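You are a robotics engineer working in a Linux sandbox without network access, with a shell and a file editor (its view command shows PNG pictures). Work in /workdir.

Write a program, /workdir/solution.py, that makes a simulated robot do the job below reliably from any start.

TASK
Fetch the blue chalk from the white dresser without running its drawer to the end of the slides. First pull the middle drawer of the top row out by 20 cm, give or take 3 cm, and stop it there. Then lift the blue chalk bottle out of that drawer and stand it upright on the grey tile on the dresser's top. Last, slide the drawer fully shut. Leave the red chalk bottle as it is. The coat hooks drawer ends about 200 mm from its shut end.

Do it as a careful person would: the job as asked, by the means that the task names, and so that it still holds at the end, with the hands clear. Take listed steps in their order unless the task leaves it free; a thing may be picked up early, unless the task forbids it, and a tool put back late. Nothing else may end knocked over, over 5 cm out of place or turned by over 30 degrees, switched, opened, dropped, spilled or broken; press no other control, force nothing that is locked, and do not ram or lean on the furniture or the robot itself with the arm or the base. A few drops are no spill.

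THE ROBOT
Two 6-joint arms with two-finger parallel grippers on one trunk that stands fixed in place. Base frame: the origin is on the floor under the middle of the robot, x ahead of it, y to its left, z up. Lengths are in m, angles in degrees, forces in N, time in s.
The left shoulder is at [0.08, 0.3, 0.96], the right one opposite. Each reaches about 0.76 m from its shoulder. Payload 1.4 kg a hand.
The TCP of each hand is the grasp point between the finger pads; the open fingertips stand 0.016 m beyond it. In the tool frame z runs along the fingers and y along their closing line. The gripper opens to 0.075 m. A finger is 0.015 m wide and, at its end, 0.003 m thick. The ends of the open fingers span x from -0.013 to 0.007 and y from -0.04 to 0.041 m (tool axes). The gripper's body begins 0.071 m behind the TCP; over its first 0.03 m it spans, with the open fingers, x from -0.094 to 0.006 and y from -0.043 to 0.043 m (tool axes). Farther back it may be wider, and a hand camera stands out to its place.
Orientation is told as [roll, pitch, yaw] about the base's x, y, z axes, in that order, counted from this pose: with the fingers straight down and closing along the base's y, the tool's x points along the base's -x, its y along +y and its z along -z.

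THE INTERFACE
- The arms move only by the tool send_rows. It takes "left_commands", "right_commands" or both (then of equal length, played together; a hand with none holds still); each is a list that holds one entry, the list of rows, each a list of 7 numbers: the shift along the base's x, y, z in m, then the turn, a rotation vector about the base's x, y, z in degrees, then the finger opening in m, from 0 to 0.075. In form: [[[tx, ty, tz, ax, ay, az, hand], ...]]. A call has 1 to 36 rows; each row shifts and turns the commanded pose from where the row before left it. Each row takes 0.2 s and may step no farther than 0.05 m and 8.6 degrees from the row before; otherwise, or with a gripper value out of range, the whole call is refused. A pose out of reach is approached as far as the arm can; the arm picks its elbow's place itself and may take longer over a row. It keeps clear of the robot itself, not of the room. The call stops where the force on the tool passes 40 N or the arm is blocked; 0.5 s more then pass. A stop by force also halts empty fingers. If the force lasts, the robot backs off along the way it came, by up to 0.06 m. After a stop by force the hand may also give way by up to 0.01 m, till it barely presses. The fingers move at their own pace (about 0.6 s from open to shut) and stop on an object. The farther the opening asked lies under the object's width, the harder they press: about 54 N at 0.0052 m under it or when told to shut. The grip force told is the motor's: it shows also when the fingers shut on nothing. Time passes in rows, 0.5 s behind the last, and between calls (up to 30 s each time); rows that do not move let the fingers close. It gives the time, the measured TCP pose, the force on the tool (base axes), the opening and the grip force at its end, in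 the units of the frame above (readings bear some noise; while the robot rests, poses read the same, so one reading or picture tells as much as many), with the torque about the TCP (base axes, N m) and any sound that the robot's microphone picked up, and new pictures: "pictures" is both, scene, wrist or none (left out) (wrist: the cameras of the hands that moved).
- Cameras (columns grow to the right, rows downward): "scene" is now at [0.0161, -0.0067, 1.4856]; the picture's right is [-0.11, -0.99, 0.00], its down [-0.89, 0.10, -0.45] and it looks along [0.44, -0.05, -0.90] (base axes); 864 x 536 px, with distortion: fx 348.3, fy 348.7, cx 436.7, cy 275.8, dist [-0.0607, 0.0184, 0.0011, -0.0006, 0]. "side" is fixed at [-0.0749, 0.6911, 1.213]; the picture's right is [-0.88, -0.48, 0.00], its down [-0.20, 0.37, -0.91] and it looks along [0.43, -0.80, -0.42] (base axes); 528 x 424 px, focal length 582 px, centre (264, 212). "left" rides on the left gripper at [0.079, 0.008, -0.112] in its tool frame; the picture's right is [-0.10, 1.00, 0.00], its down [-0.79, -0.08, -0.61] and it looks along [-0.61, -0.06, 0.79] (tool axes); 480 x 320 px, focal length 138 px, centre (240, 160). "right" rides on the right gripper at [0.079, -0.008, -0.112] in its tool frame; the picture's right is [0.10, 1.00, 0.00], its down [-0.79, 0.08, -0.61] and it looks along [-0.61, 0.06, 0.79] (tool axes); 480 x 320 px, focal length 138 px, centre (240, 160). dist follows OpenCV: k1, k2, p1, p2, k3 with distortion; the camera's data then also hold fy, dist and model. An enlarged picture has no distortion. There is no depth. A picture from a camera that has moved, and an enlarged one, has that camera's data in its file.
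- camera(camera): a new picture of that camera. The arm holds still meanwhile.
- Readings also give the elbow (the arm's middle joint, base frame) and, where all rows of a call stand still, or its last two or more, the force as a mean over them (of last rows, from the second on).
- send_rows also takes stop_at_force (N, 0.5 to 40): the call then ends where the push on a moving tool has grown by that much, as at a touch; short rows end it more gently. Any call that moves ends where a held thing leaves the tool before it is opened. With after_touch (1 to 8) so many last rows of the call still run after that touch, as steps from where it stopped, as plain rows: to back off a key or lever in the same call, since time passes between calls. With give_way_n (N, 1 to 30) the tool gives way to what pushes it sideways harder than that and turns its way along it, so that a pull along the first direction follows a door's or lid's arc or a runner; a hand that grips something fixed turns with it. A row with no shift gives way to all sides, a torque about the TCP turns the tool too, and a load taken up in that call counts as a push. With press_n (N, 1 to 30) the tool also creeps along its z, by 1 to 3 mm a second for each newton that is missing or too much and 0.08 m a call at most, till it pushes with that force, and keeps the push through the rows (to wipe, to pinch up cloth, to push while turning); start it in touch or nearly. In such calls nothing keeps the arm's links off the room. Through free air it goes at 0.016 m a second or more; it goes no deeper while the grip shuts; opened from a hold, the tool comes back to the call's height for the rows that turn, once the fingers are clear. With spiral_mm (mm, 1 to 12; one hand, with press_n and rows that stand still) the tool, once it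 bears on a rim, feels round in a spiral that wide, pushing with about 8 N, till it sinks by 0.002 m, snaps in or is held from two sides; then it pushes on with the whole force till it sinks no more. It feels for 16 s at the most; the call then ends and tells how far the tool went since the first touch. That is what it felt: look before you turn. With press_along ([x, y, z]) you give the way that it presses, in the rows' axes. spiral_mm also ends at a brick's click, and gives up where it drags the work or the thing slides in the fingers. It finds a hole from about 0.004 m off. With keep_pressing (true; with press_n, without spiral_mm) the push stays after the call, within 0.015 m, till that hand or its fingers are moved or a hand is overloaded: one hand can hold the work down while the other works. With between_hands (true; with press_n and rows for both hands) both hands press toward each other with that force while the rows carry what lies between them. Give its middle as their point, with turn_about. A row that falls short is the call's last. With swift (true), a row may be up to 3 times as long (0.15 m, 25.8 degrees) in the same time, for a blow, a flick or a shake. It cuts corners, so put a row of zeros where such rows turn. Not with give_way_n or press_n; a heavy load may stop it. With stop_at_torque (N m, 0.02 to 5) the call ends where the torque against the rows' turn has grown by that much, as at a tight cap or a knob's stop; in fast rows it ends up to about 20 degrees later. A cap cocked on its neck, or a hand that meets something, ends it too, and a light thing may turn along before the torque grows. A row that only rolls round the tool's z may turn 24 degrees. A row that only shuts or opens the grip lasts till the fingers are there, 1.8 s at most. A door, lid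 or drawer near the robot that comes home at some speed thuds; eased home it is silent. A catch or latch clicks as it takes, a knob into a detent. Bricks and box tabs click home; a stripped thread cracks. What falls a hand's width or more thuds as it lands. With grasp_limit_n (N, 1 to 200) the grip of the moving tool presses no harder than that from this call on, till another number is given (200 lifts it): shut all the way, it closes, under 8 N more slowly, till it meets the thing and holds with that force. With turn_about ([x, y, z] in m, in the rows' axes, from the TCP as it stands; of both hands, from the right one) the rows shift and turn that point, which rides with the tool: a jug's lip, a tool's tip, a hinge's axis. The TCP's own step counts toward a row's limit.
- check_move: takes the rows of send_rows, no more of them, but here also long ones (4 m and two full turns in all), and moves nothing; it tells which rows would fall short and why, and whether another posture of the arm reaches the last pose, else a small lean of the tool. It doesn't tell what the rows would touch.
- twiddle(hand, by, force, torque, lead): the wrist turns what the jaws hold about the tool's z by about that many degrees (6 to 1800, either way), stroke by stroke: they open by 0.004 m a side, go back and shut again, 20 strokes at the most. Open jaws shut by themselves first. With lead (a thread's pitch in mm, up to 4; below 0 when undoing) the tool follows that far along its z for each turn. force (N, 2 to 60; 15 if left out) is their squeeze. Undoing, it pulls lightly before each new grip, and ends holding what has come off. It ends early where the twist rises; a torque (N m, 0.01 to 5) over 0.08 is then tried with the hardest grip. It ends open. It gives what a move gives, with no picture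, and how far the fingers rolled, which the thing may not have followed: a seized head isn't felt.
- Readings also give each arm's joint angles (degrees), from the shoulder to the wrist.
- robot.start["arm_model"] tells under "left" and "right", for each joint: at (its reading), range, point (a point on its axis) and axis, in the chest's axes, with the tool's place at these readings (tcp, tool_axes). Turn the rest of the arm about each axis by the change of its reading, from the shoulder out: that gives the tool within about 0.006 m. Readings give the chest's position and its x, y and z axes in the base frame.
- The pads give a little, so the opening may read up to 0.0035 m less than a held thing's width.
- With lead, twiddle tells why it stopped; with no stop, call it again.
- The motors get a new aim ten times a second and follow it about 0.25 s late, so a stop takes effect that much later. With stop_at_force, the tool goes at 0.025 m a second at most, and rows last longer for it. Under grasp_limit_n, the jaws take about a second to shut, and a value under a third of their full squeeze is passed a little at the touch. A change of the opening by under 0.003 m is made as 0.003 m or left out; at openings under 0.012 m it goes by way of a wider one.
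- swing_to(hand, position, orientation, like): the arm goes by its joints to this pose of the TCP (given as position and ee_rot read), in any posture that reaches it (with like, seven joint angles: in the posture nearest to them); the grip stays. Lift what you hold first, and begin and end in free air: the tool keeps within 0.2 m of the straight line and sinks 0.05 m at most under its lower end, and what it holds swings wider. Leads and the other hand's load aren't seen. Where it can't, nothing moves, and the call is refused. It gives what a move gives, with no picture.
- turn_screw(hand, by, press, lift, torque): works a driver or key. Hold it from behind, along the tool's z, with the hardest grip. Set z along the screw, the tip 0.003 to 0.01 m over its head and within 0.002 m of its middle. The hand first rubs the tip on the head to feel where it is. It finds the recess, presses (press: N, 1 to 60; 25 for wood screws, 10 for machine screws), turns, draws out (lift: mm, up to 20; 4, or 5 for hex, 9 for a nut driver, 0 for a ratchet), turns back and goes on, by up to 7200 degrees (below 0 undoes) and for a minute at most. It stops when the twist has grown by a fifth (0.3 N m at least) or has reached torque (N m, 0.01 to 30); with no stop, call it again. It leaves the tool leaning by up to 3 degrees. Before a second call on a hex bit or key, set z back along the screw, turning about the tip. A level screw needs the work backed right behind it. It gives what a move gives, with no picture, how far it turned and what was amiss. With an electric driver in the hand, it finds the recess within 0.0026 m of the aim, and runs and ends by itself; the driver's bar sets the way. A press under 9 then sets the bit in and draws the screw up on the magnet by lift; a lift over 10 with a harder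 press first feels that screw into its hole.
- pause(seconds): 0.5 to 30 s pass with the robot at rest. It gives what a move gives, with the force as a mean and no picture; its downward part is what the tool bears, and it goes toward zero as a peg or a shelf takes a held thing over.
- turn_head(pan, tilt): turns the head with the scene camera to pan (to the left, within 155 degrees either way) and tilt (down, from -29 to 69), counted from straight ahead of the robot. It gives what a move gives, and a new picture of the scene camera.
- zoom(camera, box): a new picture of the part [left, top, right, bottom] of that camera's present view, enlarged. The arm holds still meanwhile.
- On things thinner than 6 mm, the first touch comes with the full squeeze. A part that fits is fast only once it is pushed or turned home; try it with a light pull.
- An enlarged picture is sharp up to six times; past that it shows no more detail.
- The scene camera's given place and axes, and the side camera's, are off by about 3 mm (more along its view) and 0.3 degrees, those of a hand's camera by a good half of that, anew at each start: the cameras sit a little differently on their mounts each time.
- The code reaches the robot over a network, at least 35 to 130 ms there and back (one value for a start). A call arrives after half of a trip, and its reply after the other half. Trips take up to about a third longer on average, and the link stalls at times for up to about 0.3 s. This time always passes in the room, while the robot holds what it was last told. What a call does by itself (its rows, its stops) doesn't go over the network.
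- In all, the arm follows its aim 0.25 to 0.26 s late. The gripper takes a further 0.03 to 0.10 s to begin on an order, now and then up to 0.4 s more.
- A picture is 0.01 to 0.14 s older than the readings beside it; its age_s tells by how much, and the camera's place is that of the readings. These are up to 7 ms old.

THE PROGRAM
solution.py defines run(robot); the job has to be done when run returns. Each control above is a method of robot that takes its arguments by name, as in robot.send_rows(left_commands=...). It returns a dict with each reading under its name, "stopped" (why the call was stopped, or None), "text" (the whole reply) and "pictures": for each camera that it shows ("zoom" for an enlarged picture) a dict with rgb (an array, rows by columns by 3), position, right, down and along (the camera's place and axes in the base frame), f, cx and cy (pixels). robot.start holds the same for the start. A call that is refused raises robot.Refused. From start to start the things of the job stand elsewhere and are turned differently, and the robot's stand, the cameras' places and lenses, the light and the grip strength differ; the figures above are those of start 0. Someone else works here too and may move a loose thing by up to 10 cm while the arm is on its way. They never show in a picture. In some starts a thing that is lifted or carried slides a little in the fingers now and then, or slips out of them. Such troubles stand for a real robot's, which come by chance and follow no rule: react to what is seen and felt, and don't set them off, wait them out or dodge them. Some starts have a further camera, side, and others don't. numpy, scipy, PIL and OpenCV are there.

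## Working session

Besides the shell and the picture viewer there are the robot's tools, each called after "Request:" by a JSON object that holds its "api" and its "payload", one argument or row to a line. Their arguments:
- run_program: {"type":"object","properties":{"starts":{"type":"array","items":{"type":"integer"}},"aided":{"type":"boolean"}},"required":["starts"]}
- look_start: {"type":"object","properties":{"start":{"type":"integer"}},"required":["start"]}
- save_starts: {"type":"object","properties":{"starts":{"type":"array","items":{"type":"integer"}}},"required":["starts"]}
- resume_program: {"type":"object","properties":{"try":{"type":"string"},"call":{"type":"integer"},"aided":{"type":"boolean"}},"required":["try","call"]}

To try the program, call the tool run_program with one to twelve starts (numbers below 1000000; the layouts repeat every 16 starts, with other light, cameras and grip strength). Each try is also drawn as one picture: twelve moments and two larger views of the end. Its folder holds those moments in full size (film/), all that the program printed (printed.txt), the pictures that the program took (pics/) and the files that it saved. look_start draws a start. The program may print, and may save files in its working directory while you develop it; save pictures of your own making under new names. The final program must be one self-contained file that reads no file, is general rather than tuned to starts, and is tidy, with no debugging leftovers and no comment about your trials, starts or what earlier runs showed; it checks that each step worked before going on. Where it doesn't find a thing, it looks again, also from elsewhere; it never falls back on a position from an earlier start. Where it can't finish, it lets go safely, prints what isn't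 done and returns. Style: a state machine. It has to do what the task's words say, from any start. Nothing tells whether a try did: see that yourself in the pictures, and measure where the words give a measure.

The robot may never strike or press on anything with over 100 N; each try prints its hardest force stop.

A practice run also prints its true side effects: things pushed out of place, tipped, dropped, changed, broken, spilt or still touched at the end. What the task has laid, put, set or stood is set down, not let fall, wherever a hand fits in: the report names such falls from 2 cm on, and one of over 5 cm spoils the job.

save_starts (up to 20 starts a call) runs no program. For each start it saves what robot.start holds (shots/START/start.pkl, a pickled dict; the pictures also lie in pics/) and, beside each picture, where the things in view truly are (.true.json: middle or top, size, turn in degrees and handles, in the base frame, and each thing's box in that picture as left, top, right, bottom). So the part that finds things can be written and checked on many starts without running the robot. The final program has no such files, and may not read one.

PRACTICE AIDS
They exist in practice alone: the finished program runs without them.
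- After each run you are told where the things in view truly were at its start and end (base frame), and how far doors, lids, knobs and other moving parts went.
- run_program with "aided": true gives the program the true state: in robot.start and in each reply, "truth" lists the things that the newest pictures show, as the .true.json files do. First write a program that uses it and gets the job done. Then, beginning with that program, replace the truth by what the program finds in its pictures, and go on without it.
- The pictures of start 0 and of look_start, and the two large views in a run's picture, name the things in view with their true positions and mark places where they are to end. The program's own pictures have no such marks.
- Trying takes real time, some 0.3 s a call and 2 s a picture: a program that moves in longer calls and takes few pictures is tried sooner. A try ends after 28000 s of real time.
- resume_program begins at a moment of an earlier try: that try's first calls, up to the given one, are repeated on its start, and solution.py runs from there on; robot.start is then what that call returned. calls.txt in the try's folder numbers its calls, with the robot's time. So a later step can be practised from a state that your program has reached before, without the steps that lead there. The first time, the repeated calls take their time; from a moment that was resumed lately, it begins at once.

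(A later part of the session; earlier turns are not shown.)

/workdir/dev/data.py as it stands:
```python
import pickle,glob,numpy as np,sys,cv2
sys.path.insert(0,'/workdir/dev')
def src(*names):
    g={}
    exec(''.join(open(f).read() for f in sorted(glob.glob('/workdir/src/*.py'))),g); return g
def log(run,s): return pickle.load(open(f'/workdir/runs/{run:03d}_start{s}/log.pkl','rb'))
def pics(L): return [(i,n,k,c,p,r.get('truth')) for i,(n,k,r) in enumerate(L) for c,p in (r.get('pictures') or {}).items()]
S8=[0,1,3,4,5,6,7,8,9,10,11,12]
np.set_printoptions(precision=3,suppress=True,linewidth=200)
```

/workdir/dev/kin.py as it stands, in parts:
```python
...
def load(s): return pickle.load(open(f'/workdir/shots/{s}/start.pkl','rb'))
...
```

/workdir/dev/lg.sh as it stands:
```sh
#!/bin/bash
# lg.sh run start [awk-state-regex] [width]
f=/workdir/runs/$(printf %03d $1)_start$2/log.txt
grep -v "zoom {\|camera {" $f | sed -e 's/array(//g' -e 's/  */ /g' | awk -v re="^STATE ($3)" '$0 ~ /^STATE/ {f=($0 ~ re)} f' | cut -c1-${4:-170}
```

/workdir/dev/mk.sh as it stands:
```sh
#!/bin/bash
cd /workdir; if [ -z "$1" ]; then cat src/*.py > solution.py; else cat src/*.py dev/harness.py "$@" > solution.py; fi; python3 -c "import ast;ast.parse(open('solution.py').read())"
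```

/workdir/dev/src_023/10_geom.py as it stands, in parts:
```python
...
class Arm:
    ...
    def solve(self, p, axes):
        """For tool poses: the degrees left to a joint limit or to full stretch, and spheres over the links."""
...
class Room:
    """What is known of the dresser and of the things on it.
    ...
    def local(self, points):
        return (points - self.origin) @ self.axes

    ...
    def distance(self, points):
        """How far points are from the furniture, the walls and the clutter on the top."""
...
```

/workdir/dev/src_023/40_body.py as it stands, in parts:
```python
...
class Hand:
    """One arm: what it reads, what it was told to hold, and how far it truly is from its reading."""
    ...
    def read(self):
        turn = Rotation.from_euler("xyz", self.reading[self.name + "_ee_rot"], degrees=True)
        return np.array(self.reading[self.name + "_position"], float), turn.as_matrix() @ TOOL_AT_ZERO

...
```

```bash
cd /workdir && f=runs/024_start105/log.txt; n=$(grep -n TROUBLE $f | head -1 | cut -d: -f1); grep -n TROUBLE $f; sed -n "$((n-14)),$((n+14))p" $f | grep -v "zoom {\|camera {" | sed -e 's/array(//g' -e 's/  */ /g' | cut -c1-330; echo; f=runs/024_start107/log.txt; grep -n -i "force" $f | cut -c1-400; dev/lg.sh 24 107 'slide|push_shut' 200 | tail -40
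```

```text
95:TROUBLE carry the right arm was stopped: it can go no farther
 SEE match_bottle (B[0.5207 0.0365 0.593 ][-0. 0. 1.], B[0.5222 0.0386 0.5929][-0.003 -0.009 1. ])
 ERR [([ 3.3, -4.7, -1. ]), [0.7, 2.3, 2.2]))]
 [62] t81.4 r n5 d[ 7. 15. -6.] a[0. 0. 0.] g0.069 -> [0.4986, 0.0049, 0.6934] [-4.0, -63.0, 65.5] lag [-1. 3. -6.] F [-2.4, -1.8, 3.0] w 0.0691 0.0 
 [63] t82.8 r n4 d[ 5. 11. -5.] a[-1. 1. -0.] g0.069 -> [0.503, 0.0165, 0.6875] [-3.2, -62.2, 64.6] lag [-1. 2. -6.] F [-2.5, -1.6, 3.2] w 0.0691 0.0 
 SEE match_bottle (B[0.5207 0.0365 0.593 ][-0. 0. 1.], B[0.5211 0.0373 0.5933][ 0.002 -0.006 1. ])
 ERR [([ 3.7, -4.5, -1.4]), [0.5, 2.5, 1.7]))]
 [65] t84.6 r n5 d[11. 18. -5.] a[ 0. 0. -1.] g0.069 -> [0.5138, 0.0344, 0.6842] [-3.2, -62.4, 64.0] lag [-0. 2. -7.] F [-3.8, -2.1, 3.9] w 0.0691 0.0 
 [66] t86.0 r n4 d[ 4. 7. -4.] a[0. 0. 0.] g0.069 -> [0.5187, 0.0415, 0.6816] [-3.2, -62.5, 64.1] lag [-1. 2. -8.] F [-2.6, -2.6, 3.5] w 0.0691 0.1 
 [67] t87.3 r n1 d[0. 0. 0.] a[0. 0. 0.] g0.000 -> [0.5187, 0.0415, 0.6807] [-2.2, -62.3, 62.8] lag [-1. 2. -7.] F [-2.1, -2.6, 2.0] w 0.0506 35.2 
 END grasp opening 0.2074 bottle None held B[ 0.0738 -0. 0.0425][-0.864 0.005 -0.503] hold H right [0.521 0.037 0.678] az60 t60 way75 T[0.7641 0.018 0.849 ] err [([ 3.7, -4.5, -1.4]), [0.5, 2.5, 1.7]))]
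STATE carry cpu5
 [68] t89.9 r n5 d[-8. -0. 16.] a[ 0. -3. 0.] g0.000 -> [0.5097, 0.035, 0.6817] [-4.0, -61.3, 63.7] lag [-0. 8. 8.] F [6.6, 2.1, -1.8] w 0.0506 34.9 ['the right forearm leant on something, up to 11 N']
 [69] t91.3 r n4 d[ -1. -6. -15.] a[-1. 3. -1.] g0.000 -> [0.5104, 0.0342, 0.6807] [-3.9, -61.2, 63.4] lag [-2. 3. -6.] F [-3.2, -2.7, 4.4] w 0.0506 34.8 ['the right forearm leant on something, up to 7 N']
TROUBLE carry the right arm was stopped: it can go no farther
STATE recover cpu5
 END recover opening 0.2074 bottle None held B[ 0.0738 -0. 0.0425][-0.864 0.005 -0.503] hold H right [0.521 0.037 0.678] az60 t60 way75 T[0.7641 0.018 0.849 ] err [([ 3.7, -4.5, -1.4]), [0.5, 2.5, 1.7]))]
STATE carry cpu5
 [70] t93.9 r n5 d[-8. -0. 16.] a[ 3. 3. -3.] g0.000 -> [0.5009, 0.0301, 0.6828] [5.0, -60.0, 52.5] lag [0. 7. 8.] F [7.0, 1.2, -4.6] w 0.0506 35.6 ['the right forearm leant on something, up to 11 N']
 [71] t95.3 r n4 d[ 2. 4. 14.] a[ 2. -1. 0.] g0.000 -> [0.4949, 0.0287, 0.6852] [6.3, -59.8, 51.3] lag [ 8. 12. 20.] F [3.9, 2.8, -5.5] w 0.0506 35.0 ['the right forearm leant on something, up to 5 N']
 [72] t96.6 r n4 d[ 8. 5. 12.] a[ 1. -2. 0.] g0.000 -> [0.4977, 0.0326, 0.6906] [5.3, -61.4, 52.5] lag [13. 14. 26.] F [2.7, 0.4, -5.0] w 0.0506 34.7 
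 [73] t98.0 r n4 d[5. 2. 6.] a[ 0. -1. -0.] g0.000 -> [0.4995, 0.0345, 0.6952] [4.8, -62.0, 53.0] lag [16. 13. 28.] F [1.5, 1.0, -5.7] w 0.0506 35.3 
 [74] t99.6 r n5 d[-9. -0. 13.] a[-0. -0. 3.] g0.000 -> [0.4937, 0.0368, 0.7116] [4.4, -62.9, 56.3] lag [13. 11. 25.] F [2.3, 2.7, -5.9] w 0.0506 34.7 
 [75] t101.2 r n5 d[-16. -3. 7.] a[-1. 0. 3.] g0.000 -> [0.4794, 0.0339, 0.7206] [3.8, -62.3, 59.9] lag [12. 11. 23.] F [2.9, 2.0, -7.3] w 0.0506 34.7 
 [76] t103.2 r n7 d[-16. 0. 31.] a[-0. 0. 6.] g0.000 -> [0.4647, 0.0354, 0.7531] [4.2, -62.1, 65.1] lag [10. 10. 22.] F [2.9, 2.3, -5.7] w 0.0506 34.8 
 [77] t105.1 r n7 d[-3. 2. 87.] a[-0. -0. 3.] g0.000 -> [0.4597, 0.0384, 0.8374] [4.6, -61.8, 69.0] lag [13. 9. 25.] F [0.3, 0.1, -6.0] w 0.0506 34.9 
 [78] t107.5 r n9 d[100. 12. 140.] a[ 0. -2. -31.] g0.000 -> [0.5597, 0.0542, 0.98] [-2.9, -62.6, 45.8] lag [12. 5. 22.] F [-8.0, -3.5, -3.7] w 0.0506 35.3 
 [79] t109.1 r n5 d[ 56. 0. -12.] a[ 0. 1. -10.] g0.000 -> [0.6162, 0.0548, 0.9682] [-2.1, -62.3, 35.2] lag [11. 5. 21.] F [-14.0, -7.7, -5.2] w 0.0506 35.2 
 END carry opening 0.2074 bottle None held B[ 0.0738 -0. 0.0425][-0.864 0.005 -0.503] hold H right [0.615 0.049 0.925] az32 t60 way58 T[0.7641 0.018 0.849 ] err [([ 3.7, -4.5, -1.4]), [0.5, 2.5, 1.7]))]

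172:  [123] t175.8 r n8 d[5. 0. 0.] a[0. 0. 0.] g0.000 -> [0.5668, -0.0505, 0.7015] [-38.1, 6.2, 86.6] lag [49.  1. -3.] F [-1.9, 0.6, 0.7] w 0.0095 54.7 stopped in row 8 (right hand): the force on the tool passed its limit at 40 N (the readings are from after the stop); the commanded pose is now the measured one ['stops so far: 1, the hardest at 40 N', 'stopped in row 8 (right hand): the force on
STATE slide cpu1
 [22] t28.9 r n8 d[-40. 0. 0.] a[1. 0. 0.] g0.000 -> [0.5597, -0.0455, 0.7007] [-39.7, -0.8, 92.0] lag [-35. -4. -7.] F [18.9, 5.4, -5.9] w 0.0099 55.1 
 [24] t31.1 r n8 d[-40. 0. 0.] a[-0. 0. 0.] g0.000 -> [0.5219, -0.0458, 0.7007] [-39.3, -1.1, 92.3] lag [-37. -4. -7.] F [18.2, 3.1, -6.2] w 0.0099 54.9 
 [26] t33.4 r n8 d[-40. 0. 0.] a[0. 0. 0.] g0.000 -> [0.4848, -0.0463, 0.7013] [-38.9, -0.9, 92.1] lag [-40. -3. -8.] F [18.7, 1.9, -5.5] w 0.0099 55.4 
 [28] t35.7 r n8 d[-40. 0. 0.] a[ 0. 0. -0.] g0.000 -> [0.445, -0.047, 0.7021] [-38.7, -0.4, 91.7] lag [-40. -2. -9.] F [18.1, -0.1, -4.2] w 0.0099 55.0 
 [30] t37.9 r n8 d[-40. 0. 0.] a[-0. 0. 0.] g0.000 -> [0.4041, -0.0475, 0.7031] [-38.7, 0.5, 91.2] lag [-40. -2. -10.] F [18.6, 1.3, -4.4] w 0.0099 55.3 
 [32] t40.2 r n8 d[-40. 0. 0.] a[ 0. 0. -0.] g0.000 -> [0.3635, -0.0481, 0.7039] [-39.0, 1.4, 90.7] lag [-39. -1. -10.] F [18.0, -0.1, -2.8] w 0.0099 55.0 
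 [34] t41.8 r n5 d[-18. 0. 0.] a[-0. 0. 0.] g0.000 -> [0.3447, -0.0485, 0.7044] [-39.1, 1.7, 90.5] lag [-38. -1. -11.] F [16.9, -2.2, -1.1] w 0.0099 54.8 
 END slide opening 0.2143 bottle None held None hold H right [ 0.568 -0.049 0.701] az90 t0 way29 None err [([-1. , -3.7, 0.2]), [ 0.9, -1.3, 1.2]))]
STATE push_shut cpu7
 [111] t149.8 r n8 d[40. 0. 0.] a[ 0. -10. -1.] g0.000 -> [0.3638, -0.0526, 0.7029] [-42.2, 2.4, 89.7] lag [25. 4. -5.] F [-17.3, -1.7, 13.9] w 0.0099 55.1 
 [112] t151.9 r n8 d[40. 0. 0.] a[ 0. 0. -0.] g0.000 -> [0.4023, -0.0523, 0.7017] [-42.8, 2.6, 89.5] lag [27. 3. -3.] F [-19.4, -2.6, 12.5] w 0.0099 55.2 
 [113] t154.1 r n8 d[40. 0. 0.] a[0. 0. 0.] g0.000 -> [0.4415, -0.0517, 0.7011] [-42.8, 3.2, 88.9] lag [27. 3. -3.] F [-20.3, -5.9, 14.3] w 0.0095 54.9 
 [114] t156.3 r n8 d[40. 0. 0.] a[0. 0. 0.] g0.000 -> [0.4808, -0.0513, 0.7006] [-42.2, 3.4, 88.6] lag [28. 2. -2.] F [-18.7, -4.3, 13.3] w 0.0095 55.7 
 [115] t158.5 r n8 d[40. 0. 0.] a[0. 0. 0.] g0.000 -> [0.52, -0.0508, 0.7001] [-41.9, 4.0, 88.2] lag [29. 2. -2.] F [-20.0, -4.7, 11.0] w 0.0095 54.7 
 [116] t160.5 r n7 d[32. 0. 0.] a[0. 0. 0.] g0.000 -> [0.552, -0.0507, 0.6999] [-41.4, 4.1, 88.1] lag [29. 2. -2.] F [-17.3, -3.1, 10.1] w 0.0095 54.9 
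 [117] t162.7 r n8 d[5. 0. 0.] a[0. 0. 0.] g0.000 -> [0.556, -0.0504, 0.6998] [-41.3, 4.3, 88.0] lag [30. 1. -1.] F [-20.8, -5.7, 11.9] w 0.0095 55.2 
 [118] t164.9 r n8 d[5. 0. 0.] a[0. 0. 0.] g0.000 -> [0.5601, -0.0503, 0.6996] [-41.2, 4.5, 87.8] lag [31. 1. -1.] F [-21.3, -5.4, 11.8] w 0.0095 55.0 
 [119] t167.1 r n8 d[5. 0. 0.] a[0. 0. 0.] g0.000 -> [0.5648, -0.0504, 0.6999] [-41.3, 4.5, 87.8] lag [31. 1. -2.] F [-20.5, -3.9, 11.0] w 0.0095 54.9 
 [120] t169.2 r n8 d[5. 0. 0.] a[0. 0. 0.] g0.000 -> [0.5685, -0.0504, 0.6997] [-41.0, 4.5, 87.8] lag [32. 1. -1.] F [-23.3, -4.8, 12.7] w 0.0095 54.7 
 [121] t171.4 r n8 d[5. 0. 0.] a[0. 0. 0.] g0.000 -> [0.5688, -0.0505, 0.6996] [-39.7, 5.2, 87.4] lag [37. 1. -1.] F [-25.6, -6.8, 15.7] w 0.0095 55.0 
 [122] t173.6 r n8 d[5. 0. 0.] a[0. 0. 0.] g0.000 -> [0.5692, -0.0505, 0.6996] [-39.1, 5.5, 87.2] lag [42. 1. -1.] F [-27.1, -6.0, 16.2] w 0.0095 55.0 
 [123] t175.8 r n8 d[5. 0. 0.] a[0. 0. 0.] g0.000 -> [0.5668, -0.0505, 0.7015] [-38.1, 6.2, 86.6] lag [49. 1. -3.] F [-1.9, 0.6, 0.7] w 0.0095 54.7 stopped in row 8 (right hand): the force on the tool
 END push_shut opening 0.0 bottle B[0.6735 0.1328 0.849 ][ 0. -0. 1.] held None hold H right [ 0.349 -0.049 0.701] az90 t0 way29 T[0.6649 0.1337 0.849 ] err [([-3.3, -0.4, 1.8]), [ 0.2, -1.2, 1.5]))]
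```

```bash
cd /workdir && dev/mk.sh && md5sum solution.py && cat src/10_geom.py
```

```text
55aef6af67859463d2a0e2439a3b5bbe  solution.py
# --------------------------------------------------------------------------- geometry

def unit(v):
    v = np.asarray(v, float)
    return v / np.linalg.norm(v, axis=-1, keepdims=True)


def dot(a, b):
    return np.sum(a * b, axis=-1)


def level(azimuth):
    """The horizontal unit vectors at these azimuths (degrees)."""
    a = np.radians(azimuth)
    return np.stack([np.cos(a), np.sin(a), np.zeros_like(a)], axis=-1)


def bearing(v):
    return np.degrees(np.arctan2(v[..., 1], v[..., 0]))


def grid(*values):
    """Every combination of the values, as one flat array for each."""
    return [g.ravel() for g in np.meshgrid(*[np.asarray(v, float) for v in values], indexing="ij")]


def leaning(azimuth, tilt):
    """Unit vectors that lean from straight down toward an azimuth."""
    t = np.radians(np.asarray(tilt, float))[..., None]
    return level(azimuth) * np.sin(t) - UP * np.cos(t)


def level_jaws(azimuth, tilt):
    """Tool axes for leaning fingers that close along a horizontal line, the camera below them."""
    z = leaning(azimuth, tilt)
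    y = np.broadcast_to(level(np.asarray(azimuth) + 90.0), z.shape)
    return np.stack([np.cross(y, z), y, z], axis=-1)


def bar_jaws(azimuth, tilt, side):
    """Tool axes for leaning fingers that close across a horizontal bar, the camera to one side."""
    z = leaning(azimuth, tilt)
    x = np.broadcast_to(side * level(azimuth + 90.0), z.shape)
    return np.stack([x, np.cross(z, x), z], axis=-1)


def turn_between(a, b):
    """The rotation vector (radians, base axes) that takes the axes a to the axes b."""
    return Rotation.from_matrix(b @ np.swapaxes(a, -1, -2)).as_rotvec()


def least_turn(a, b):
    """The smallest rotation vector that takes the direction a to the direction b."""
    normal = np.cross(a, b)
    return normal / max(np.linalg.norm(normal), 1e-9) * np.arctan2(np.linalg.norm(normal), a @ b)


def turned(axes, rotvec):
    rotvec = np.asarray(rotvec, float)
    return Rotation.from_rotvec(rotvec.reshape(-1, 3)).as_matrix().reshape(rotvec.shape + (3,)) @ axes


def undone(motion):
    """The inverse of a motion that is given as a shift and a matrix."""
    shift, turn = motion
    return -shift @ turn, turn.T


def box_distance(x, y, z, low, high):
    a, b, c = (np.maximum(lo - v, v - hi) for v, lo, hi in zip((x, y, z), low, high))
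    outside = np.sqrt(np.maximum(a, 0) ** 2 + np.maximum(b, 0) ** 2 + np.maximum(c, 0) ** 2)
    return outside + np.minimum(np.maximum(np.maximum(a, b), c), 0)


def cylinder(a, b, radius):
    """Points on both rims of a cylinder."""
    across = np.linalg.svd(np.subtract([b], [a]))[2][1:]
    ring = radius * level(np.arange(0, 360, 12.0))[:, :2] @ across
    return np.vstack([a + ring, b + ring])


def hand_spheres(opening):
    """Spheres (x, y, z, radius in the tool frame) that cover the gripper and its camera."""
    half, balls = opening / 2, []
    for s in (-1, 1):
        balls += [(-0.003, s * (half - 0.004), 0.008, 0.009), (-0.004, s * (half + 0.001), -0.022, 0.011)]
        balls += [(x, s * (half + 0.009), -0.044, 0.011) for x in (-0.004, -0.04)]
        balls += [(x, s * (half + 0.016), -0.062, 0.011) for x in np.linspace(-0.003, -0.085, 6)]
        balls += [(x, s * 0.032, -0.088, 0.013) for x in np.linspace(-0.005, -0.083, 4)]
    balls += [(x, 0, -0.086, 0.015) for x in (-0.008, -0.080)]
    balls += [(-0.044, 0, z, 0.032) for z in (-0.115, -0.140, -0.165)]
    balls += [(-0.082, 0, -0.105, 0.018), (0.087, 0, -0.122, 0.02)]
    balls += [(x, 0, -0.12, 0.008) for x in np.linspace(0, 0.06, 5)]
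    return np.array(balls)


class Arm:
    """Closed-form kinematics of one arm: a turning base, three parallel joints and a two-joint wrist."""

    def __init__(self, model, chest):
        real = [i for i, axis in enumerate(model["axis"]) if np.linalg.norm(axis) > 0.5]
        point = np.array(model["point"])[real] + chest
        axis = unit(np.array(model["axis"])[real])
        reading, self.limits = np.array(model["at"])[real], np.array(model["range"])[real]
        tool = np.array(model["tool_axes"]).T
        wrist = point[5] + axis[5] * dot(point[4] - point[5], axis[5])
        self.wrist_in_tool = (wrist - np.array(model["tcp"]) - chest) @ tool
        outward = np.cross(axis[1], UP)
        self.base = np.array([point[0][0], point[0][1], point[1][2]])
        self.shoulder_out = dot(point[1] - self.base, outward)
        links = np.diff([point[1], point[2], point[3], wrist], axis=0)
        self.lengths = np.linalg.norm(links, axis=1)
        slope = np.degrees(np.arctan2(links @ outward, links[:, 2]))
        self.zeros = (reading[1:4] - np.diff(slope, prepend=0) + 180) % 360 - 180

    def plane(self, p, axes):
        """For tool poses: the wrist, the level direction in which the arm points, and its last link's direction."""
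        wrist = p + axes @ self.wrist_in_tool
        out = unit((wrist - self.base) * [1, 1, 0])
        across = np.cross(UP, out)
        return wrist, out, unit(axes[..., 2] - across * dot(axes[..., 2], across)[..., None])

    def within_reach(self, p, axes):
        """The positions, drawn in as far as they overstretch the arm."""
        wrist, out, link = self.plane(p, axes)
        span = wrist - self.lengths[2] * link - self.base - self.shoulder_out * out
        excess = np.linalg.norm(span, axis=-1, keepdims=True) + SPARE_REACH - self.lengths[:2].sum()
        return p - out * np.maximum(excess, 0)

    def solve(self, p, axes):
        """For tool poses: the degrees left to a joint limit or to full stretch, and spheres over the links."""
        upper, fore, last = self.lengths
        wrist, out, link = self.plane(p, axes)
        across = np.cross(UP, out)
        motor = np.cross(link, across)
        knuckle, shoulder = wrist - last * link, self.base + self.shoulder_out * out
        r, h = dot(knuckle - shoulder, out), (knuckle - shoulder)[..., 2]
        bend = np.arccos(np.clip((r * r + h * h - upper ** 2 - fore ** 2) / (2 * upper * fore), -1, 1))
        lift = np.arctan2(r, h) - np.arctan2(fore * np.sin(bend), upper + fore * np.cos(bend))
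        pitch = np.pi - np.arctan2(dot(link, out), -link[..., 2]) - lift - bend
        yaw, roll = np.arccos(np.clip([dot(axes[..., 2], across), -dot(axes[..., 0], motor)], -1, 1))
        joints = np.degrees(np.stack([lift, bend, pitch, yaw, roll], axis=-1))
        joints[..., :3] += self.zeros
        slack = np.minimum(joints - self.limits[1:, 0], self.limits[1:, 1] - joints)
        slack[..., 2] *= np.clip(bend, 0.3, 1)  # the pitch swings widely when the arm is nearly straight
        slack = np.minimum(slack.min(axis=-1), (upper + fore - SPARE_REACH - np.hypot(r, h)) / REACH_PER_DEGREE)

        elbow = shoulder + upper * (out * np.sin(lift)[..., None] + UP * np.cos(lift)[..., None])
        centres = [wrist + 0.035 * motor, wrist + 0.065 * motor, (wrist + knuckle) / 2]
        rim = 0.022 * level(np.arange(-90, 91, 45.0))
        centres += [wrist + 0.088 * motor + ahead * link + aside * across for ahead, aside, _ in rim]
        centres += [knuckle + (elbow - knuckle) * s for s in (0, 0.2, 0.4, 0.6, 0.8, 1)]
        radii = [0.036] * 3 + [0.015] * 5 + [0.042, 0.036, 0.036, 0.040, 0.048, 0.055]
        return slack, np.stack(centres, axis=-2), np.array(radii)


class Bottle:
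    """A chalk bottle, by the middle of its foot and the direction of its nozzle."""

    def __init__(self, foot, axis):
        self.foot, self.axis = foot, axis

    def at(self, height):
        return self.foot + np.multiply.outer(height, self.axis)

    def upright(self):
        return self.axis[2] > 0.9

    def frame(self):
        return turned(np.eye(3), least_turn(UP, self.axis))

    def body(self):
        return cylinder(self.foot, self.at(BOTTLE_BODY), BOTTLE_RADIUS)

    def nozzle(self):
        collar, tip = self.at(np.array([[0.126, 0.134], [0.14, 0.15]]))
        return np.vstack([cylinder(*collar, 0.007), cylinder(*tip, 0.002)])

    def spheres(self):
        rim = self.at(0.01) + 0.017 * level(np.arange(0, 360, 60.0)) @ self.frame().T
        stack = self.at(np.array([0.035, 0.065, 0.095, 0.128, 0.152]))
        return np.c_[np.vstack([rim, stack]), [0.01] * 6 + [BOTTLE_RADIUS + 0.002] * 3 + [0.014, 0.009]]

    def in_tool(self, p, axes):
        return Bottle((self.foot - p) @ axes, self.axis @ axes)

    def in_base(self, p, axes):
        return Bottle(p + axes @ self.foot, axes @ self.axis)


class Tile:
    """The grey tile, by the middle of its upper face and its turn."""

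    def __init__(self, middle, yaw):
        self.middle, self.sides = middle, level([yaw, yaw + 90.0])

    def margin(self, points):
        """How far points lie inside the tile's edge, seen from above."""
        return TILE_HALF - np.abs((points - self.middle) @ self.sides.T).max(axis=-1)


class Room:
    """What is known of the dresser and of the things on it.

    The dresser's frame has its origin on the floor under the shut middle handle; its axes point
    into the dresser, to the left and up.
    """

    def __init__(self, origin, yaw):
        self.origin, self.yaw = np.asarray(origin, float), yaw
        self.inward, self.left = level(yaw), level(yaw + 90.0)
        self.axes = np.stack([self.inward, self.left, UP], axis=-1)
        self.opening = 0.0
        self.clutter = self.free = self.tile = None

    def local(self, points):
        return (points - self.origin) @ self.axes

    def world(self, points):
        return self.origin + np.asarray(points, float) @ self.axes.T

    def handle(self, opening):
        return self.world([-opening, 0, HANDLE_Z])

    def bar(self, opening=None):
        """Points along the middle handle's bar."""
        middle = self.handle(self.opening if opening is None else opening)
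        return middle + np.outer(np.linspace(-BAR_HALF, BAR_HALF, 9), self.left)

    def inside(self, z):
        """The corners, at this height, of the part of the drawer that stands out."""
        depth, side = grid([FRONT - self.opening, TOP_EDGE], [-INSIDE_HALF, INSIDE_HALF])
        return self.world(np.c_[depth, side, z + 0 * side])

    def below(self, point):
        """The place on the tile, the top or the drawer's floor that lies under a point."""
        on_top = point[2] > TOP_UNDER and self.local(point)[0] > TOP_EDGE
        z = (TILE_Z if self.tile and self.tile.margin(point) > 0 else TOP_Z) if on_top else FLOOR_Z
        return np.r_[point[:2], z]

    def distance(self, points):
        """How far points are from the furniture, the walls and the clutter on the top."""
        depth, side, z = np.ascontiguousarray(np.moveaxis(self.local(points), -1, 0), np.float32)
        half, slid = np.abs(side), depth + np.float32(self.opening)
        parts = [box_distance(depth, half, z, *box) for box in CARCASS_BOXES]
        parts += [box_distance(slid, half, z, *box) for box in DRAWER_BOXES]
        under = (SOFFIT_Z - SOFFIT_SLOPE * depth - z) / np.hypot(1, SOFFIT_SLOPE)
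        parts += [TOP_BACK - depth, WALL_SIDE - half, np.maximum(under, side - SOFFIT_SIDE)]
        if self.free is not None:
            parts.append(np.hypot(self.room_on_top(points), np.maximum(np.abs(z - TOP_Z) - CLUTTER_HEIGHT, 0)))
        return np.min(parts, axis=0).astype(float)

    def note_clutter(self, standing, shown):
        """Take over a map of what stands on the top; parts that were never seen count as taken."""
        self.clutter = np.where(shown, standing, True if self.clutter is None else self.clutter)
        self.free = MAP_CELL * ndimage.distance_transform_edt(~self.clutter)

    def room_on_top(self, points):
        """The horizontal distance from points to the clutter on the top."""
        cell = (self.local(points)[..., :2] - MAP_LOW) / MAP_CELL
        inside = np.clip(cell, 0, np.array(self.free.shape) - 1)
        on_map = ndimage.map_coordinates(self.free, np.moveaxis(inside, -1, 0), order=1)
        return np.hypot(on_map, np.hypot(*np.moveaxis(cell - inside, -1, 0)) * MAP_CELL)
```

```bash
cd /workdir && cat src/20_plan.py; cat dev/gaps.py dev/ed.py
```

```text
# --------------------------------------------------------------------------- planning

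Hold = namedtuple("Hold", "hand p axes way opening")  # a tool pose at a thing, the way back out and the jaws' gap
Path = namedtuple("Path", "p axes gap")  # tool poses, and the room that each has


def alike(a, b):
    return a.hand is b.hand and np.linalg.norm(a.p - b.p) < 0.03 and np.linalg.norm(turn_between(a.axes, b.axes)) < 0.3


def path_run(p, axes):
    """The length along a path at each of its poses, turns included."""
    turns = np.linalg.norm(turn_between(axes[:-1], axes[1:]), axis=1)
    return np.r_[0, np.cumsum(np.maximum(np.linalg.norm(np.diff(p, axis=0), axis=1), ARC * turns) + 1e-9)]


def resample(p, axes, shares):
    """The poses at these shares of a path's length."""
    run = path_run(p, axes)
    at = np.clip(shares, 0, 1) * run[-1]
    return (np.stack([np.interp(at, run, column) for column in p.T], axis=1),
            Slerp(run, Rotation.from_matrix(axes))(at).as_matrix())


def through(poses, spacing, most=1000):
    """Evenly spaced poses on the straight lines through the given ones."""
    p, axes = (np.array(part) for part in zip(*poses))
    return resample(p, axes, np.linspace(0, 1, int(np.clip(path_run(p, axes)[-1] / spacing, 4, most))))


def risk(slack, gap):
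    """A cost for having little joint travel (degrees) or room (m) to spare; infinite with none."""
    cost = np.exp(-np.abs(gap) / 0.009) + np.exp(-np.abs(gap) / 0.003) + 0.2 * np.exp(-np.abs(slack) / 6)
    return np.where((slack > 0) & (gap > 0), cost, np.inf)


class Checker:
    """Tells how much room one arm has, with what it carries, and finds paths for it."""

    def __init__(self, arm, room, opening, others=(), load=None):
        self.arm, self.room, self.others = arm, room, others
        self.balls = hand_spheres(opening) if load is None else np.vstack([hand_spheres(opening), load])

    def spheres(self, p, axes):
        slack, centres, radii = self.arm.solve(p, axes)
        carried = p[..., None, :] + self.balls[:, :3] @ np.swapaxes(axes, -1, -2)
        return slack, np.concatenate([centres, carried], axis=-2), np.r_[radii, self.balls[:, 3]]

    def gaps(self, p, axes):
        """The joints' slack and each sphere's distance from whatever is nearest."""
        slack, centres, radii = self.spheres(p, axes)
        x, y, z = np.moveaxis(centres, -1, 0)
        gap = np.minimum(self.room.distance(centres), box_distance(x, y, z, *PLATE_BOX))
        gap = np.minimum(gap, np.hypot(x - MAST[0], y - MAST[1]) - MAST[2])
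        carried = np.s_[..., -len(self.balls):]
        from_base = np.hypot(x[carried] - self.arm.base[0], y[carried] - self.arm.base[1])
        gap[carried] = np.minimum(gap[carried], from_base - PEDESTAL_RADIUS)
        if len(self.others):
            apart = cdist(centres.reshape(-1, 3), self.others[:, :3]) - self.others[:, 3]
            gap = np.minimum(gap, apart.min(axis=1).reshape(gap.shape))
        return slack, gap - radii

    def margins(self, p, axes):
        slack, gaps = self.gaps(p, axes)
        return slack, gaps.min(axis=-1)

    def holds(self, p, axes, axis, detail):
        """For tool poses at a bottle with this axis: the cost of each, and its best way in and out."""
        cost, way = np.full(len(p), np.inf), np.zeros_like(p)
        kept = np.flatnonzero(self.arm.solve(p, axes)[0] > 0)
        at_bottle = risk(*self.margins(p[kept], axes[kept]))
        kept, at_bottle = kept[at_bottle < np.inf], at_bottle[at_bottle < np.inf]
        p, axes, distances = p[kept], axes[kept], np.linspace(STANDOFF, 0, detail, endpoint=False)
        for slant in np.radians(np.linspace(0, 87, 2 * detail)):
            out = axis * np.cos(slant) + np.cross(axis, axes[..., 1]) * np.sin(slant)
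            on_way = [risk(*self.margins(p + out * distance, axes)) for distance in distances]
            total = np.max([at_bottle, *on_way], axis=0) + 0.2 * on_way[0] + 0.05 * (1 + dot(out, axes[..., 2]))
            better = total < cost[kept]
            cost[kept[better]], way[kept[better]] = total[better], out[better]
        return cost, way

    def straight(self, *poses):
        p, axes = through(poses, 0.004)
        return Path(p, axes, self.margins(p, axes)[1])

    def over(self, hold):
        """The pose just above a hold; drawn back as far as the arm's reach asks for."""
        back = np.outer(np.arange(0, 0.061, 0.005), unit((self.arm.base - hold.p) * [1, 1, 0]))
        above = hold.p + HOVER * UP + back
        slack = self.arm.solve(above, np.repeat([hold.axes], len(back), axis=0))[0]
        return above[np.argmax(np.minimum(slack, 8))], hold.axes

    def roomier(self, p, axes):
        """The pose close to this one that has most room."""
        steps = np.column_stack(grid(*[[0, -1, 1]] * 6))
        p, axes = p + 0.008 * steps[:, :3], turned(axes, 0.05 * steps[:, 3:])
        slack, gap = self.margins(p, axes)
        best = np.argmax(np.minimum(gap, 0.02) + 0.001 * np.minimum(slack, 3) - 0.0003 * np.abs(steps).sum(axis=1))
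        return p[best], axes[best]

    def way_up(self, p, axes):
        """Poses that lead from this one, between the drawer's front and the top, to over the top."""
        rise = TILE_Z + HOVER - ((p + self.balls[:, :3] @ axes.T)[:, 2] - self.balls[:, 3]).min()
        if rise <= 0:
            return [(p, axes)]
        shift, swing = grid(np.arange(-0.09, 0.051, 0.01), [0, -15, 15, -30, 30])
        foot, turns = p + np.outer(shift, self.room.inward), turned(axes, np.outer(np.radians(swing), UP))
        shaft = foot[:, None] + np.outer(np.linspace(min(rise, 0.015), rise, 14), UP)
        slack, gap = self.margins(shaft, np.repeat(turns[:, None], 14, axis=1))
        rating = np.minimum(gap, 0.03).min(axis=1) + 0.0003 * np.minimum(slack, 10).min(axis=1)
        best = np.argmax(rating - 0.05 * np.abs(shift) - 0.0001 * np.abs(swing))
        return [(p, axes), (shaft[best, 0], turns[best]), (shaft[best, -1], turns[best])]

    def route(self, start, goal):
        """A clear path from one pose to another, or None.

        Rough paths are relaxed in turn till one keeps nearly as much room as its ends allow;
        else the roomiest is taken.
        """
        up, down = self.way_up(*start), self.way_up(*goal)[::-1]
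        middle = (up[-1][0] + down[0][0]) / 2 - self.arm.base
        azimuth = bearing(middle)
        tilt = np.mean([np.degrees(np.arccos(-axes[2, 2])) for _, axes in (start, goal)])
        ahead = level_jaws(azimuth, tilt)
        near = self.arm.base + level(azimuth) * (0.28 + 0.2 * np.sin(np.radians(tilt)))
        guesses = [up + [(self.arm.base + middle, ahead)] + down, up + [(near + 0.08 * UP, ahead)] + down]
        if np.linalg.norm(turn_between(start[1], goal[1])) < 2:
            guesses.insert(0, up + down)
            guesses.insert(0 if np.linalg.norm(goal[0] - start[0]) < 0.15 else 3, [start, goal])

        ends = np.array([start[0], goal[0]])
        end_slack, end_gap = self.margins(ends, np.array([start[1], goal[1]]))
        best, best_rating = None, 0.0
        for guess in guesses:
            p, axes = through(zip(*self.relax(*through(guess, 0.016, 60))), 0.004)
            slack, gap = self.margins(p, axes)
            fair_gap = np.minimum((end_gap - 0.003 + 0.15 * cdist(p, ends)).min(axis=1), 0.02)
            rating = min(1 + (gap - fair_gap).min() / 0.016, 1 + (slack.min() - min(end_slack.min() - 2, 4)) / 4)
            if rating > best_rating:
                best, best_rating = Path(p, axes, gap), rating
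            if rating >= 0.9:
                break
        return best

    def relax(self, p, axes):
        """Pull a chain of poses taut while pushing it off obstacles and joint limits."""
        def poses(x):
            return x[..., :3], turned(axes, (x[..., 3:] - heading) / ARC * UP)

        def strain(x):
            slack, gaps = self.gaps(*poses(x))
            near = np.maximum(ROOM_WANTED - gaps, 0)
            return np.concatenate([0.004 * np.maximum(20 - slack, 0)[..., None], 400 * near ** 3], axis=-1)

        def cost(x):
            return np.sum(strain(x) ** 2) + TAUTNESS * np.sum(np.diff(x, axis=0) ** 2)

        n = len(p)
        heading = ARC * np.r_[0, np.cumsum(turn_between(axes[:-1], axes[1:])[:, 2])][:, None]
        x = np.c_[p, heading]
        chain = np.diff(np.eye(n), axis=0)
        chain = TAUTNESS * np.kron(chain.T @ chain, np.eye(4))
        damping, now = 1.0, cost(x)
        for _ in range(40):
            probes = strain(x + 1e-3 * np.vstack([np.zeros(4), np.eye(4)])[:, None])
            slope = np.moveaxis((probes[1:] - probes[0]) / 1e-3, 0, -1)
            hessian = chain + block_diag(*(np.swapaxes(slope, 1, 2) @ slope))
            gradient = chain @ x.ravel() + np.einsum("nsk,ns->nk", slope, probes[0]).ravel()
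            step = np.linalg.solve(hessian[4:-4, 4:-4] + damping * np.eye(4 * n - 8), -gradient[4:-4])
            moved = x + np.pad(step.reshape(-1, 4), ((1, 1), (0, 0))) / max(1, np.abs(step).max() / 0.02)
            then = cost(moved)
            if then < now:
                x, now, damping = moved, then, damping / 3
            else:
                damping *= 5
            if np.abs(step).max() < 3e-4:
                break
        return poses(x)


class Planner:
    """Chooses how to take the bottle and where to stand it.

    A grip that fits into the drawer may be too steep to reach the tile. Then the bottle is first
    stood where there is more room, in the drawer or on the top, and taken again with a flatter grip.
    """

    def __init__(self, hands, room):
        self.checkers = {hand: Checker(hand.arm, room, AROUND_BOTTLE) for hand in hands}
        tile = room.tile
        offsets = np.arange(0, TILE_HALF - BOTTLE_RADIUS, 0.007)
        toward = [level(bearing(hand.arm.base - tile.middle)) for hand in hands]
        on_tile = np.vstack([tile.middle + np.outer(offsets, direction) for direction in toward])
        depth, side = grid(TOP_EDGE + np.array([0.05, 0.075]), np.arange(-0.45, 0.46, 0.05))
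        on_top = room.world(np.c_[depth, side, TOP_Z + 0 * side])
        clear = np.minimum(np.minimum(depth - TOP_EDGE, -tile.margin(on_top)), room.room_on_top(on_top) - 0.02)
        on_top, clear = on_top[clear > 0.04], clear[clear > 0.04]
        depth, side = grid(FRONT_INSIDE - room.opening + np.array([0.1, 0.125]), [-0.03, 0.03])
        self.spots = np.vstack([on_tile, on_top, room.world(np.c_[depth, side, FLOOR_Z + 0 * side])])
        margin = np.r_[TILE_HALF - np.linalg.norm(on_tile - tile.middle, axis=1), clear, TILE_HALF + 0 * side]
        own_cost = np.exp((BOTTLE_RADIUS - margin) / 0.012)

        swings = [np.arange(-120, 121, 15) if spot[2] < TOP_Z else [0, -20, 20, -40, 40] for spot in self.spots]
        self.spot_of = np.repeat(np.arange(len(swings)), [len(s) for s in swings])
        self.swing = np.concatenate(swings)
        self.stand_cost = {hand: np.full((len(GRIPS), len(self.spots)), np.inf) for hand in hands}
        for hand, table in self.stand_cost.items():
            for row, (tilt, height) in zip(table, GRIPS):
                held = Bottle(np.zeros(3), UP).in_tool(height * UP, level_jaws(0.0, tilt))
                np.minimum.at(row, self.spot_of, self.stands(hand, held)[0])

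        every = np.vstack(list(self.stand_cost.values()))
        taking = every + np.tile(GRIP_COST, len(hands))[:, None] + REGRASP_COST
        final = np.arange(len(self.spots)) < len(on_tile)
        self.spot_cost = np.where(final, own_cost, np.inf)
        for _ in range(2):
            onward = (every + self.spot_cost).min(axis=1)
            self.spot_cost = own_cost + np.where(final, 0, (taking + onward[:, None]).min(axis=0))

    def stands(self, hand, held):
        """Costs, poses and ways out for standing a held bottle upright, for each spot and swing."""
        checker, spots = self.checkers[hand], self.spots[self.spot_of]
        tilt = np.degrees(np.arctan2(-held.axis[0], -held.axis[2]))
        axes = level_jaws(bearing(spots - checker.arm.base) + self.swing, tilt)
        p = spots - axes @ held.foot
        cost, way = checker.holds(p, axes, UP, detail=2)
        return cost + 0.0004 * np.abs(self.swing), p, axes, way

    def places(self, hand, held):
        """Holds that stand the held bottle upright: the best first, those that lead nowhere last."""
        cost, p, axes, way = self.stands(hand, held)
        cost += np.minimum(self.spot_cost[self.spot_of], 10)
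        return [Hold(hand, p[i], axes[i], way[i], AROUND_BOTTLE) for i in np.argsort(cost) if cost[i] < np.inf]

    def grasps(self, bottle):
        """Holds on the bottle that lead on to the tile, the best first."""
        grip, azimuth = grid(range(len(GRIPS)), np.arange(0, 360, 7.5))
        grip = grip.astype(int)
        p, axes = bottle.at(GRIPS[grip, 1]), bottle.frame() @ level_jaws(azimuth, GRIPS[grip, 0])
        found = []
        for hand, checker in self.checkers.items():
            cost, way = checker.holds(p, axes, bottle.axis, detail=4)
            cost += (GRIP_COST + (self.stand_cost[hand] + self.spot_cost).min(axis=1))[grip]
            cost += 0.03 * np.abs(axes[..., 1] @ unit(bottle.foot - checker.arm.base))
            usable = np.flatnonzero(cost < np.inf)
            found += [(cost[i], Hold(hand, p[i], axes[i], way[i], AROUND_BOTTLE)) for i in usable]
        return [hold for _, hold in sorted(found, key=lambda entry: entry[0])]
from off import *
def true_room(L):
    t=[t for t in L[0][2]['truth'] if t['name']=='coat hooks drawer'][0]; hd=np.array(t['handles'][0]); return Room(hd*[1,1,0],bearing(-np.array(t['axis'])))
def poses(runs):
  for f in sorted(sum([glob.glob(f'/workdir/runs/{r:03d}_start*/log.pkl') for r in runs],[])):
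    L=pickle.load(open(f,'rb')); room=true_room(L); rob=types.SimpleNamespace(start=L[0][2]); H={n:Hand(rob,n) for n in('left','right')}
    for i,(n,k,r) in enumerate(L):
        for t in r.get('truth') or []:
            if t['name']=='coat hooks drawer': room.opening=t['now']
        if n=='send_rows':
            h=H['left' if 'left_commands' in k else 'right']; h.reading=r
            yield f.split('/')[-2],i,room,h,r
if __name__=='__main__':
    out=[]
    for name,i,room,h,r in poses([15,16,18]):
        if h.width()<.025 and r[h.name+'_grip_force']>20: continue
        _,c,_=h.arm.solve(*h.read()); m=unit(c[1]-c[0]); w=c[0]-.035*m
        d=room.distance(w+np.outer([.035,.05,.065,.08,.095],m)); out.append((d[2],name,i,(d*1000).round(0),'leant' in r['text']))
    seen=set()
    for o in sorted(out,key=lambda o:o[0]):
        if (o[1],o[4]) in seen: continue
        seen.add((o[1],o[4])); print(o[1:])
        if len(seen)>7: break
def sub(f,a,b):
    f='/workdir/'+f; s=open(f).read(); assert s.count(a)>=1,(f,a); open(f,'w').write(s.replace(a,b))
def cut(f,a,b,new):
    f='/workdir/'+f; s=open(f).read(); i=s.index(a); j=s.index(b,i) if b else len(s); open(f,'w').write(s[:i]+new+s[j:])
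H,G,P,S,B,J=['src/'+x+'.py' for x in '00_head 10_geom 20_plan 30_see 40_body 50_job'.split()]
```

```bash
cd /workdir && md5sum solution.py && cat dev/off.py && cat > dev/lean.py <<'EOF'
import sys; sys.path.insert(0,'/workdir/dev')
from off import *
import glob, os
# every call in which a link leant on something
for f in sorted(glob.glob('/workdir/runs/*/log.txt')):
    ls=[l for l in open(f) if 'leant on' in l]
    if ls:
        import re
        print(f.split('/')[-2], len(ls), sorted(set(re.findall(r'the \w+ ([\w ]+?) leant on [\w ]+, up to (\d+) N',' '.join(ls)))))
EOF
python3 dev/lean.py
```

```text
55aef6af67859463d2a0e2439a3b5bbe  solution.py
# offline helpers: rebuild the job's knowledge at the first survey of a logged run
from data import *
import re,types
g=src(); globals().update(g)
def setup(run,s):
    L=log(run,s); txt=open(f'/workdir/runs/{run:03d}_start{s}/log.txt').read()
    rob=types.SimpleNamespace(start=L[0][2],Refused=Exception); job=Job(rob)
    m=re.search(r'\[(\d+)\][^\n]*\n(?:  SEE[^\n]*\n)*  END survey opening (\S+) bottle B\[(.*?)\]',txt); i=int(m.group(1))
    th=[k for k,(n,_,r) in enumerate(L) if n=='turn_head'][0]
    room=find_dresser(View(L[th][2]['pictures']['scene']))
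    o=re.search(r'SEE match_handle \(array\(\[(.*?)\]',txt).group(1); room.origin=np.array([float(x) for x in o.split(',')])*[1,1,0]
    room.opening=float(m.group(2)); job.room=room; job.bottle=Bottle(np.array([float(x) for x in m.group(3).split()]),UP)
    last=[r for n,_,r in L[:i] if n=='send_rows'][-1]
    for h in job.hands: h.reading=last; h.aim=h.read()
    job.eyes.scene=View([r['pictures']['scene'] for n,_,r in L[:i+1] if n in('camera','turn_head')][-1])
    room.tile=job.see_tile(job.bottle)
    return job
def hs(o):
    z=o.axes[:,2]; y=o.axes[:,1]
    return f"{o.hand.name[0]} {o.p.round(3)} az{(np.degrees(np.arctan2(y[1],y[0]))+90)%360-180:.0f} t{np.degrees(np.arctan2(-o.axes[2,0],-z[2])):.0f} way{np.degrees(np.arccos(o.way[2])):.0f}"
def chain(job,b,verbose=True):
    pl=Planner(job.hands,job.room); out=[]
    for k in range(5):
        gs=pl.grasps(b)
        if not gs: out.append('NOGRASP'); break
        h=gs[0]; sl,gap=pl.checkers[h.hand].margins(h.p,h.axes); held=b.in_tool(h.p,h.axes)
        ps=pl.places(h.hand,held)
        if not ps: out.append('NOPLACE'); break
        q=ps[0]; s2,g2=pl.checkers[h.hand].margins(q.p,q.axes); b=Bottle(held.in_base(q.p,q.axes).foot,UP)
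        out.append(f"{hs(h)} ({sl:.0f}°,{gap*1000:.0f}mm) -> {b.foot.round(3)} ({s2:.0f}°,{g2*1000:.0f}mm)")
        if job.room.tile.margin(b.foot)>0 and b.foot[2]>.84: out.append(f'off {np.linalg.norm(b.foot-job.room.tile.middle)*1000:.0f}'); break
    return out
RUNS={0:14,1:14,3:15,6:15,13:15,15:15,**{s:16 for s in (2,4,5,7,8,9,10,11,12,14)}}
013_start0 38 [('wrist', '10'), ('wrist', '11'), ('wrist', '12'), ('wrist', '13'), ('wrist', '16'), ('wrist', '21'), ('wrist', '35'), ('wrist', '36'), ('wrist', '38'), ('wrist', '39'), ('wrist', '41'), ('wrist', '42'), ('wrist', '43'), ('wrist', '44'), ('wrist', '5'), ('wrist', '6'), ('wrist', '7'), ('wrist', '8'), ('wrist', '9')]
018_start29 5 [('forearm', '13'), ('forearm', '20'), ('forearm', '39')]
020_start42 4 [('forearm', '16'), ('forearm', '21'), ('forearm', '26'), ('forearm', '28')]
024_start104 2 [('forearm', '4'), ('forearm', '5')]
024_start105 4 [('forearm', '11'), ('forearm', '5'), ('forearm', '7')]
```

```bash
cd /workdir && cat > dev/lean2.py <<'EOF'
import sys; sys.path.insert(0,'/workdir/dev')
from off import *
np.set_printoptions(precision=0,suppress=True,linewidth=220)
for run,op,calls in (('024_start104',.2067,[59,60,62,63,64,65,67,68,69,70]),('024_start105',.2078,[63,65,66,67,68,69,70,71,72,73,74])):
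    L=pickle.load(open(f'/workdir/runs/{run}/log.pkl','rb'))
    rob=types.SimpleNamespace(start=L[0][2]); h=Hand(rob,'right')
    # the dresser: drawer middle at 0.697, 0 facing the robot
    room=Room([0.511,0,0],0.0); room.opening=op
    print(run)
    for i in calls:
        r=L[i][2]; h.reading=r
        p,ax=h.read(); s,c,rad=h.arm.solve(p,ax)
        g=room.distance(c)-rad
        print(i,'leant' in r['text'],'gaps',g*1000,'knuckle',room.local(c[8])*1000+[op*1000,0,0],'elbow',c[-1]*1000,'read',np.array(r['right_elbow'])*1000, r['right_joint angles'] if 'right_joint angles' in r else '')
EOF
python3 dev/lean2.py
```

```text
024_start104
59 False gaps [ 52.  42.  21.  55.  42.  41.  52.  69.  18.  66. 112. 155. 195. 168.] knuckle [  73. -150.  865.] elbow [ 283. -194. 1095.] read [ 283. -194. 1095.] [25.3, 59.2, 0.0, 110.2, -41.6, 61.5, -21.1]
60 False gaps [ 50.  37.  18.  47.  35.  34.  46.  63.   9.  56. 102. 145. 185. 177.] knuckle [  75. -142.  855.] elbow [ 286. -188. 1085.] read [ 286. -188. 1085.] [26.3, 61.6, 0.0, 107.8, -42.1, 62.2, -20.2]
62 False gaps [ 48.  36.  20.  47.  34.  34.  46.  63.  11.  57. 102. 145. 184. 177.] knuckle [  77. -139.  856.] elbow [ 286. -186. 1084.] read [ 286. -187. 1084.] [26.6, 61.9, 0.0, 106.9, -41.7, 62.1, -20.1]
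63 False gaps [ 49.  36.  18.  46.  34.  33.  45.  62.   8.  55. 101. 143. 183. 179.] knuckle [  76. -139.  854.] elbow [ 287. -186. 1083.] read [ 286. -186. 1083.] [26.7, 62.2, 0.0, 106.9, -41.9, 61.4, -19.9]
64 True gaps [ 37.  22.  27.  29.  17.  18.  30.  47.   4.  40.  83. 124. 163. 196.] knuckle [  89. -124.  838.] elbow [ 293. -177. 1063.] read [ 293. -177. 1063.] [27.8, 67.0, 0.0, 100.0, -41.5, 62.4, -19.1]
65 False gaps [ 36.  21.  27.  28.  16.  17.  29.  46.   5.  40.  84. 125. 163. 195.] knuckle [  89. -125.  839.] elbow [ 293. -178. 1064.] read [ 293. -178. 1064.] [27.7, 66.9, 0.0, 100.0, -40.8, 62.5, -18.6]
67 True gaps [ 52.  40.  17.  50.  37.  37.  49.  66.  11.  60. 106. 148. 188. 174.] knuckle [  73. -144.  859.] elbow [ 285. -189. 1089.] read [ 285. -189. 1089.] [26.2, 60.8, 0.0, 108.8, -41.4, 61.5, -20.3]
68 False gaps [ 53.  40.  16.  50.  37.  37.  49.  66.  11.  60. 106. 149. 189. 174.] knuckle [  72. -144.  858.] elbow [ 285. -189. 1089.] read [ 285. -189. 1089.] [26.2, 60.8, 0.0, 109.1, -41.5, 61.7, -19.9]
69 False gaps [ 52.  52.  11.  61.  49.  48.  60.  77.  15.  67. 114. 158. 199. 165.] knuckle [  61. -155.  865.] elbow [ 281. -195. 1099.] read [ 281. -195. 1099.] [25.4, 58.1, 0.0, 113.9, -42.9, 61.2, -20.2]
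70 False gaps [ 58.  61.  23.  75.  62.  61.  72.  89.  31.  83. 130. 174. 199. 154.] knuckle [  59. -157.  882.] elbow [ 272. -200. 1114.] read [ 272. -200. 1113.] [25.2, 54.5, 0.0, 115.9, -41.4, 60.1, -21.8]
024_start105
63 False gaps [ 44.  33.  22.  44.  33.  33.  45.  62.   3.  44.  89. 131. 170. 190.] knuckle [  82. -124.  843.] elbow [ 289. -176. 1070.] read [ 288. -176. 1070.] [28.5, 65.3, 0.0, 102.6, -45.9, 61.7, -18.2]
65 False gaps [ 35.  24.  31.  36.  24.  25.  37.  54.   7.  40.  82. 122. 160. 200.] knuckle [  92. -107.  839.] elbow [ 289. -168. 1059.] read [ 289. -168. 1059.] [29.9, 67.9, 0.0, 96.9, -43.7, 63.3, -16.8]
66 False gaps [ 31.  19.  36.  31.  19.  19.  32.  48.   9.  37.  78. 117. 154. 194.] knuckle [  97. -101.  835.] elbow [ 290. -165. 1053.] read [ 290. -165. 1053.] [30.4, 69.3, 0.0, 94.2, -42.4, 63.6, -16.6]
67 False gaps [ 30.  18.  36.  30.  19.  19.  31.  48.  10.  37.  77. 117. 154. 193.] knuckle [  97. -100.  835.] elbow [ 290. -165. 1053.] read [ 290. -165. 1053.] [30.4, 69.4, 0.0, 94.0, -42.2, 63.8, -16.1]
68 True gaps [ 41.  29.  26.  39.  28.  29.  41.  58.   3.  40.  83. 123. 162. 200.] knuckle [  87. -104.  839.] elbow [ 287. -165. 1061.] read [ 287. -165. 1061.] [30.7, 67.5, 0.0, 97.8, -43.5, 65.3, -16.7]
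69 True gaps [ 40.  28.  26.  38.  27.  28.  40.  57.   3.  39.  82. 123. 161. 200.] knuckle [  87. -104.  838.] elbow [ 287. -165. 1060.] read [ 287. -165. 1060.] [30.7, 67.7, 0.0, 97.6, -43.4, 65.4, -16.7]
70 True gaps [ 46.  35.  22.  45.  33.  34.  47.  63.   3.  44.  88. 130. 168. 194.] knuckle [  82. -107.  844.] elbow [ 284. -167. 1068.] read [ 285. -167. 1067.] [30.7, 66.0, 0.0, 100.2, -43.3, 66.3, -11.7]
71 True gaps [ 51.  40.  18.  50.  38.  39.  52.  69.   3.  47.  92. 134. 173. 190.] knuckle [  77. -109.  847.] elbow [ 283. -167. 1072.] read [ 283. -167. 1072.] [30.8, 65.0, 0.0, 101.9, -43.7, 66.1, -11.1]
72 False gaps [ 51.  42.  18.  53.  42.  42.  55.  72.   3.  47.  92. 134. 173. 190.] knuckle [  77. -108.  847.] elbow [ 282. -167. 1072.] read [ 282. -167. 1072.] [31.0, 64.9, 0.0, 101.9, -45.4, 66.0, -11.1]
73 False gaps [ 51.  43.  20.  55.  44.  45.  57.  74.   6.  50.  94. 136. 175. 189.] knuckle [  77. -107.  850.] elbow [ 281. -167. 1074.] read [ 281. -167. 1074.] [31.0, 64.5, 0.0, 101.9, -45.6, 66.0, -11.1]
74 False gaps [ 54.  50.  26.  67.  56.  56.  67.  83.  17.  63. 108. 149. 188. 179.] knuckle [  76. -109.  864.] elbow [ 276. -171. 1086.] read [ 276. -170. 1086.] [30.9, 61.5, 0.0, 103.9, -44.8, 63.3, -12.6]
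```

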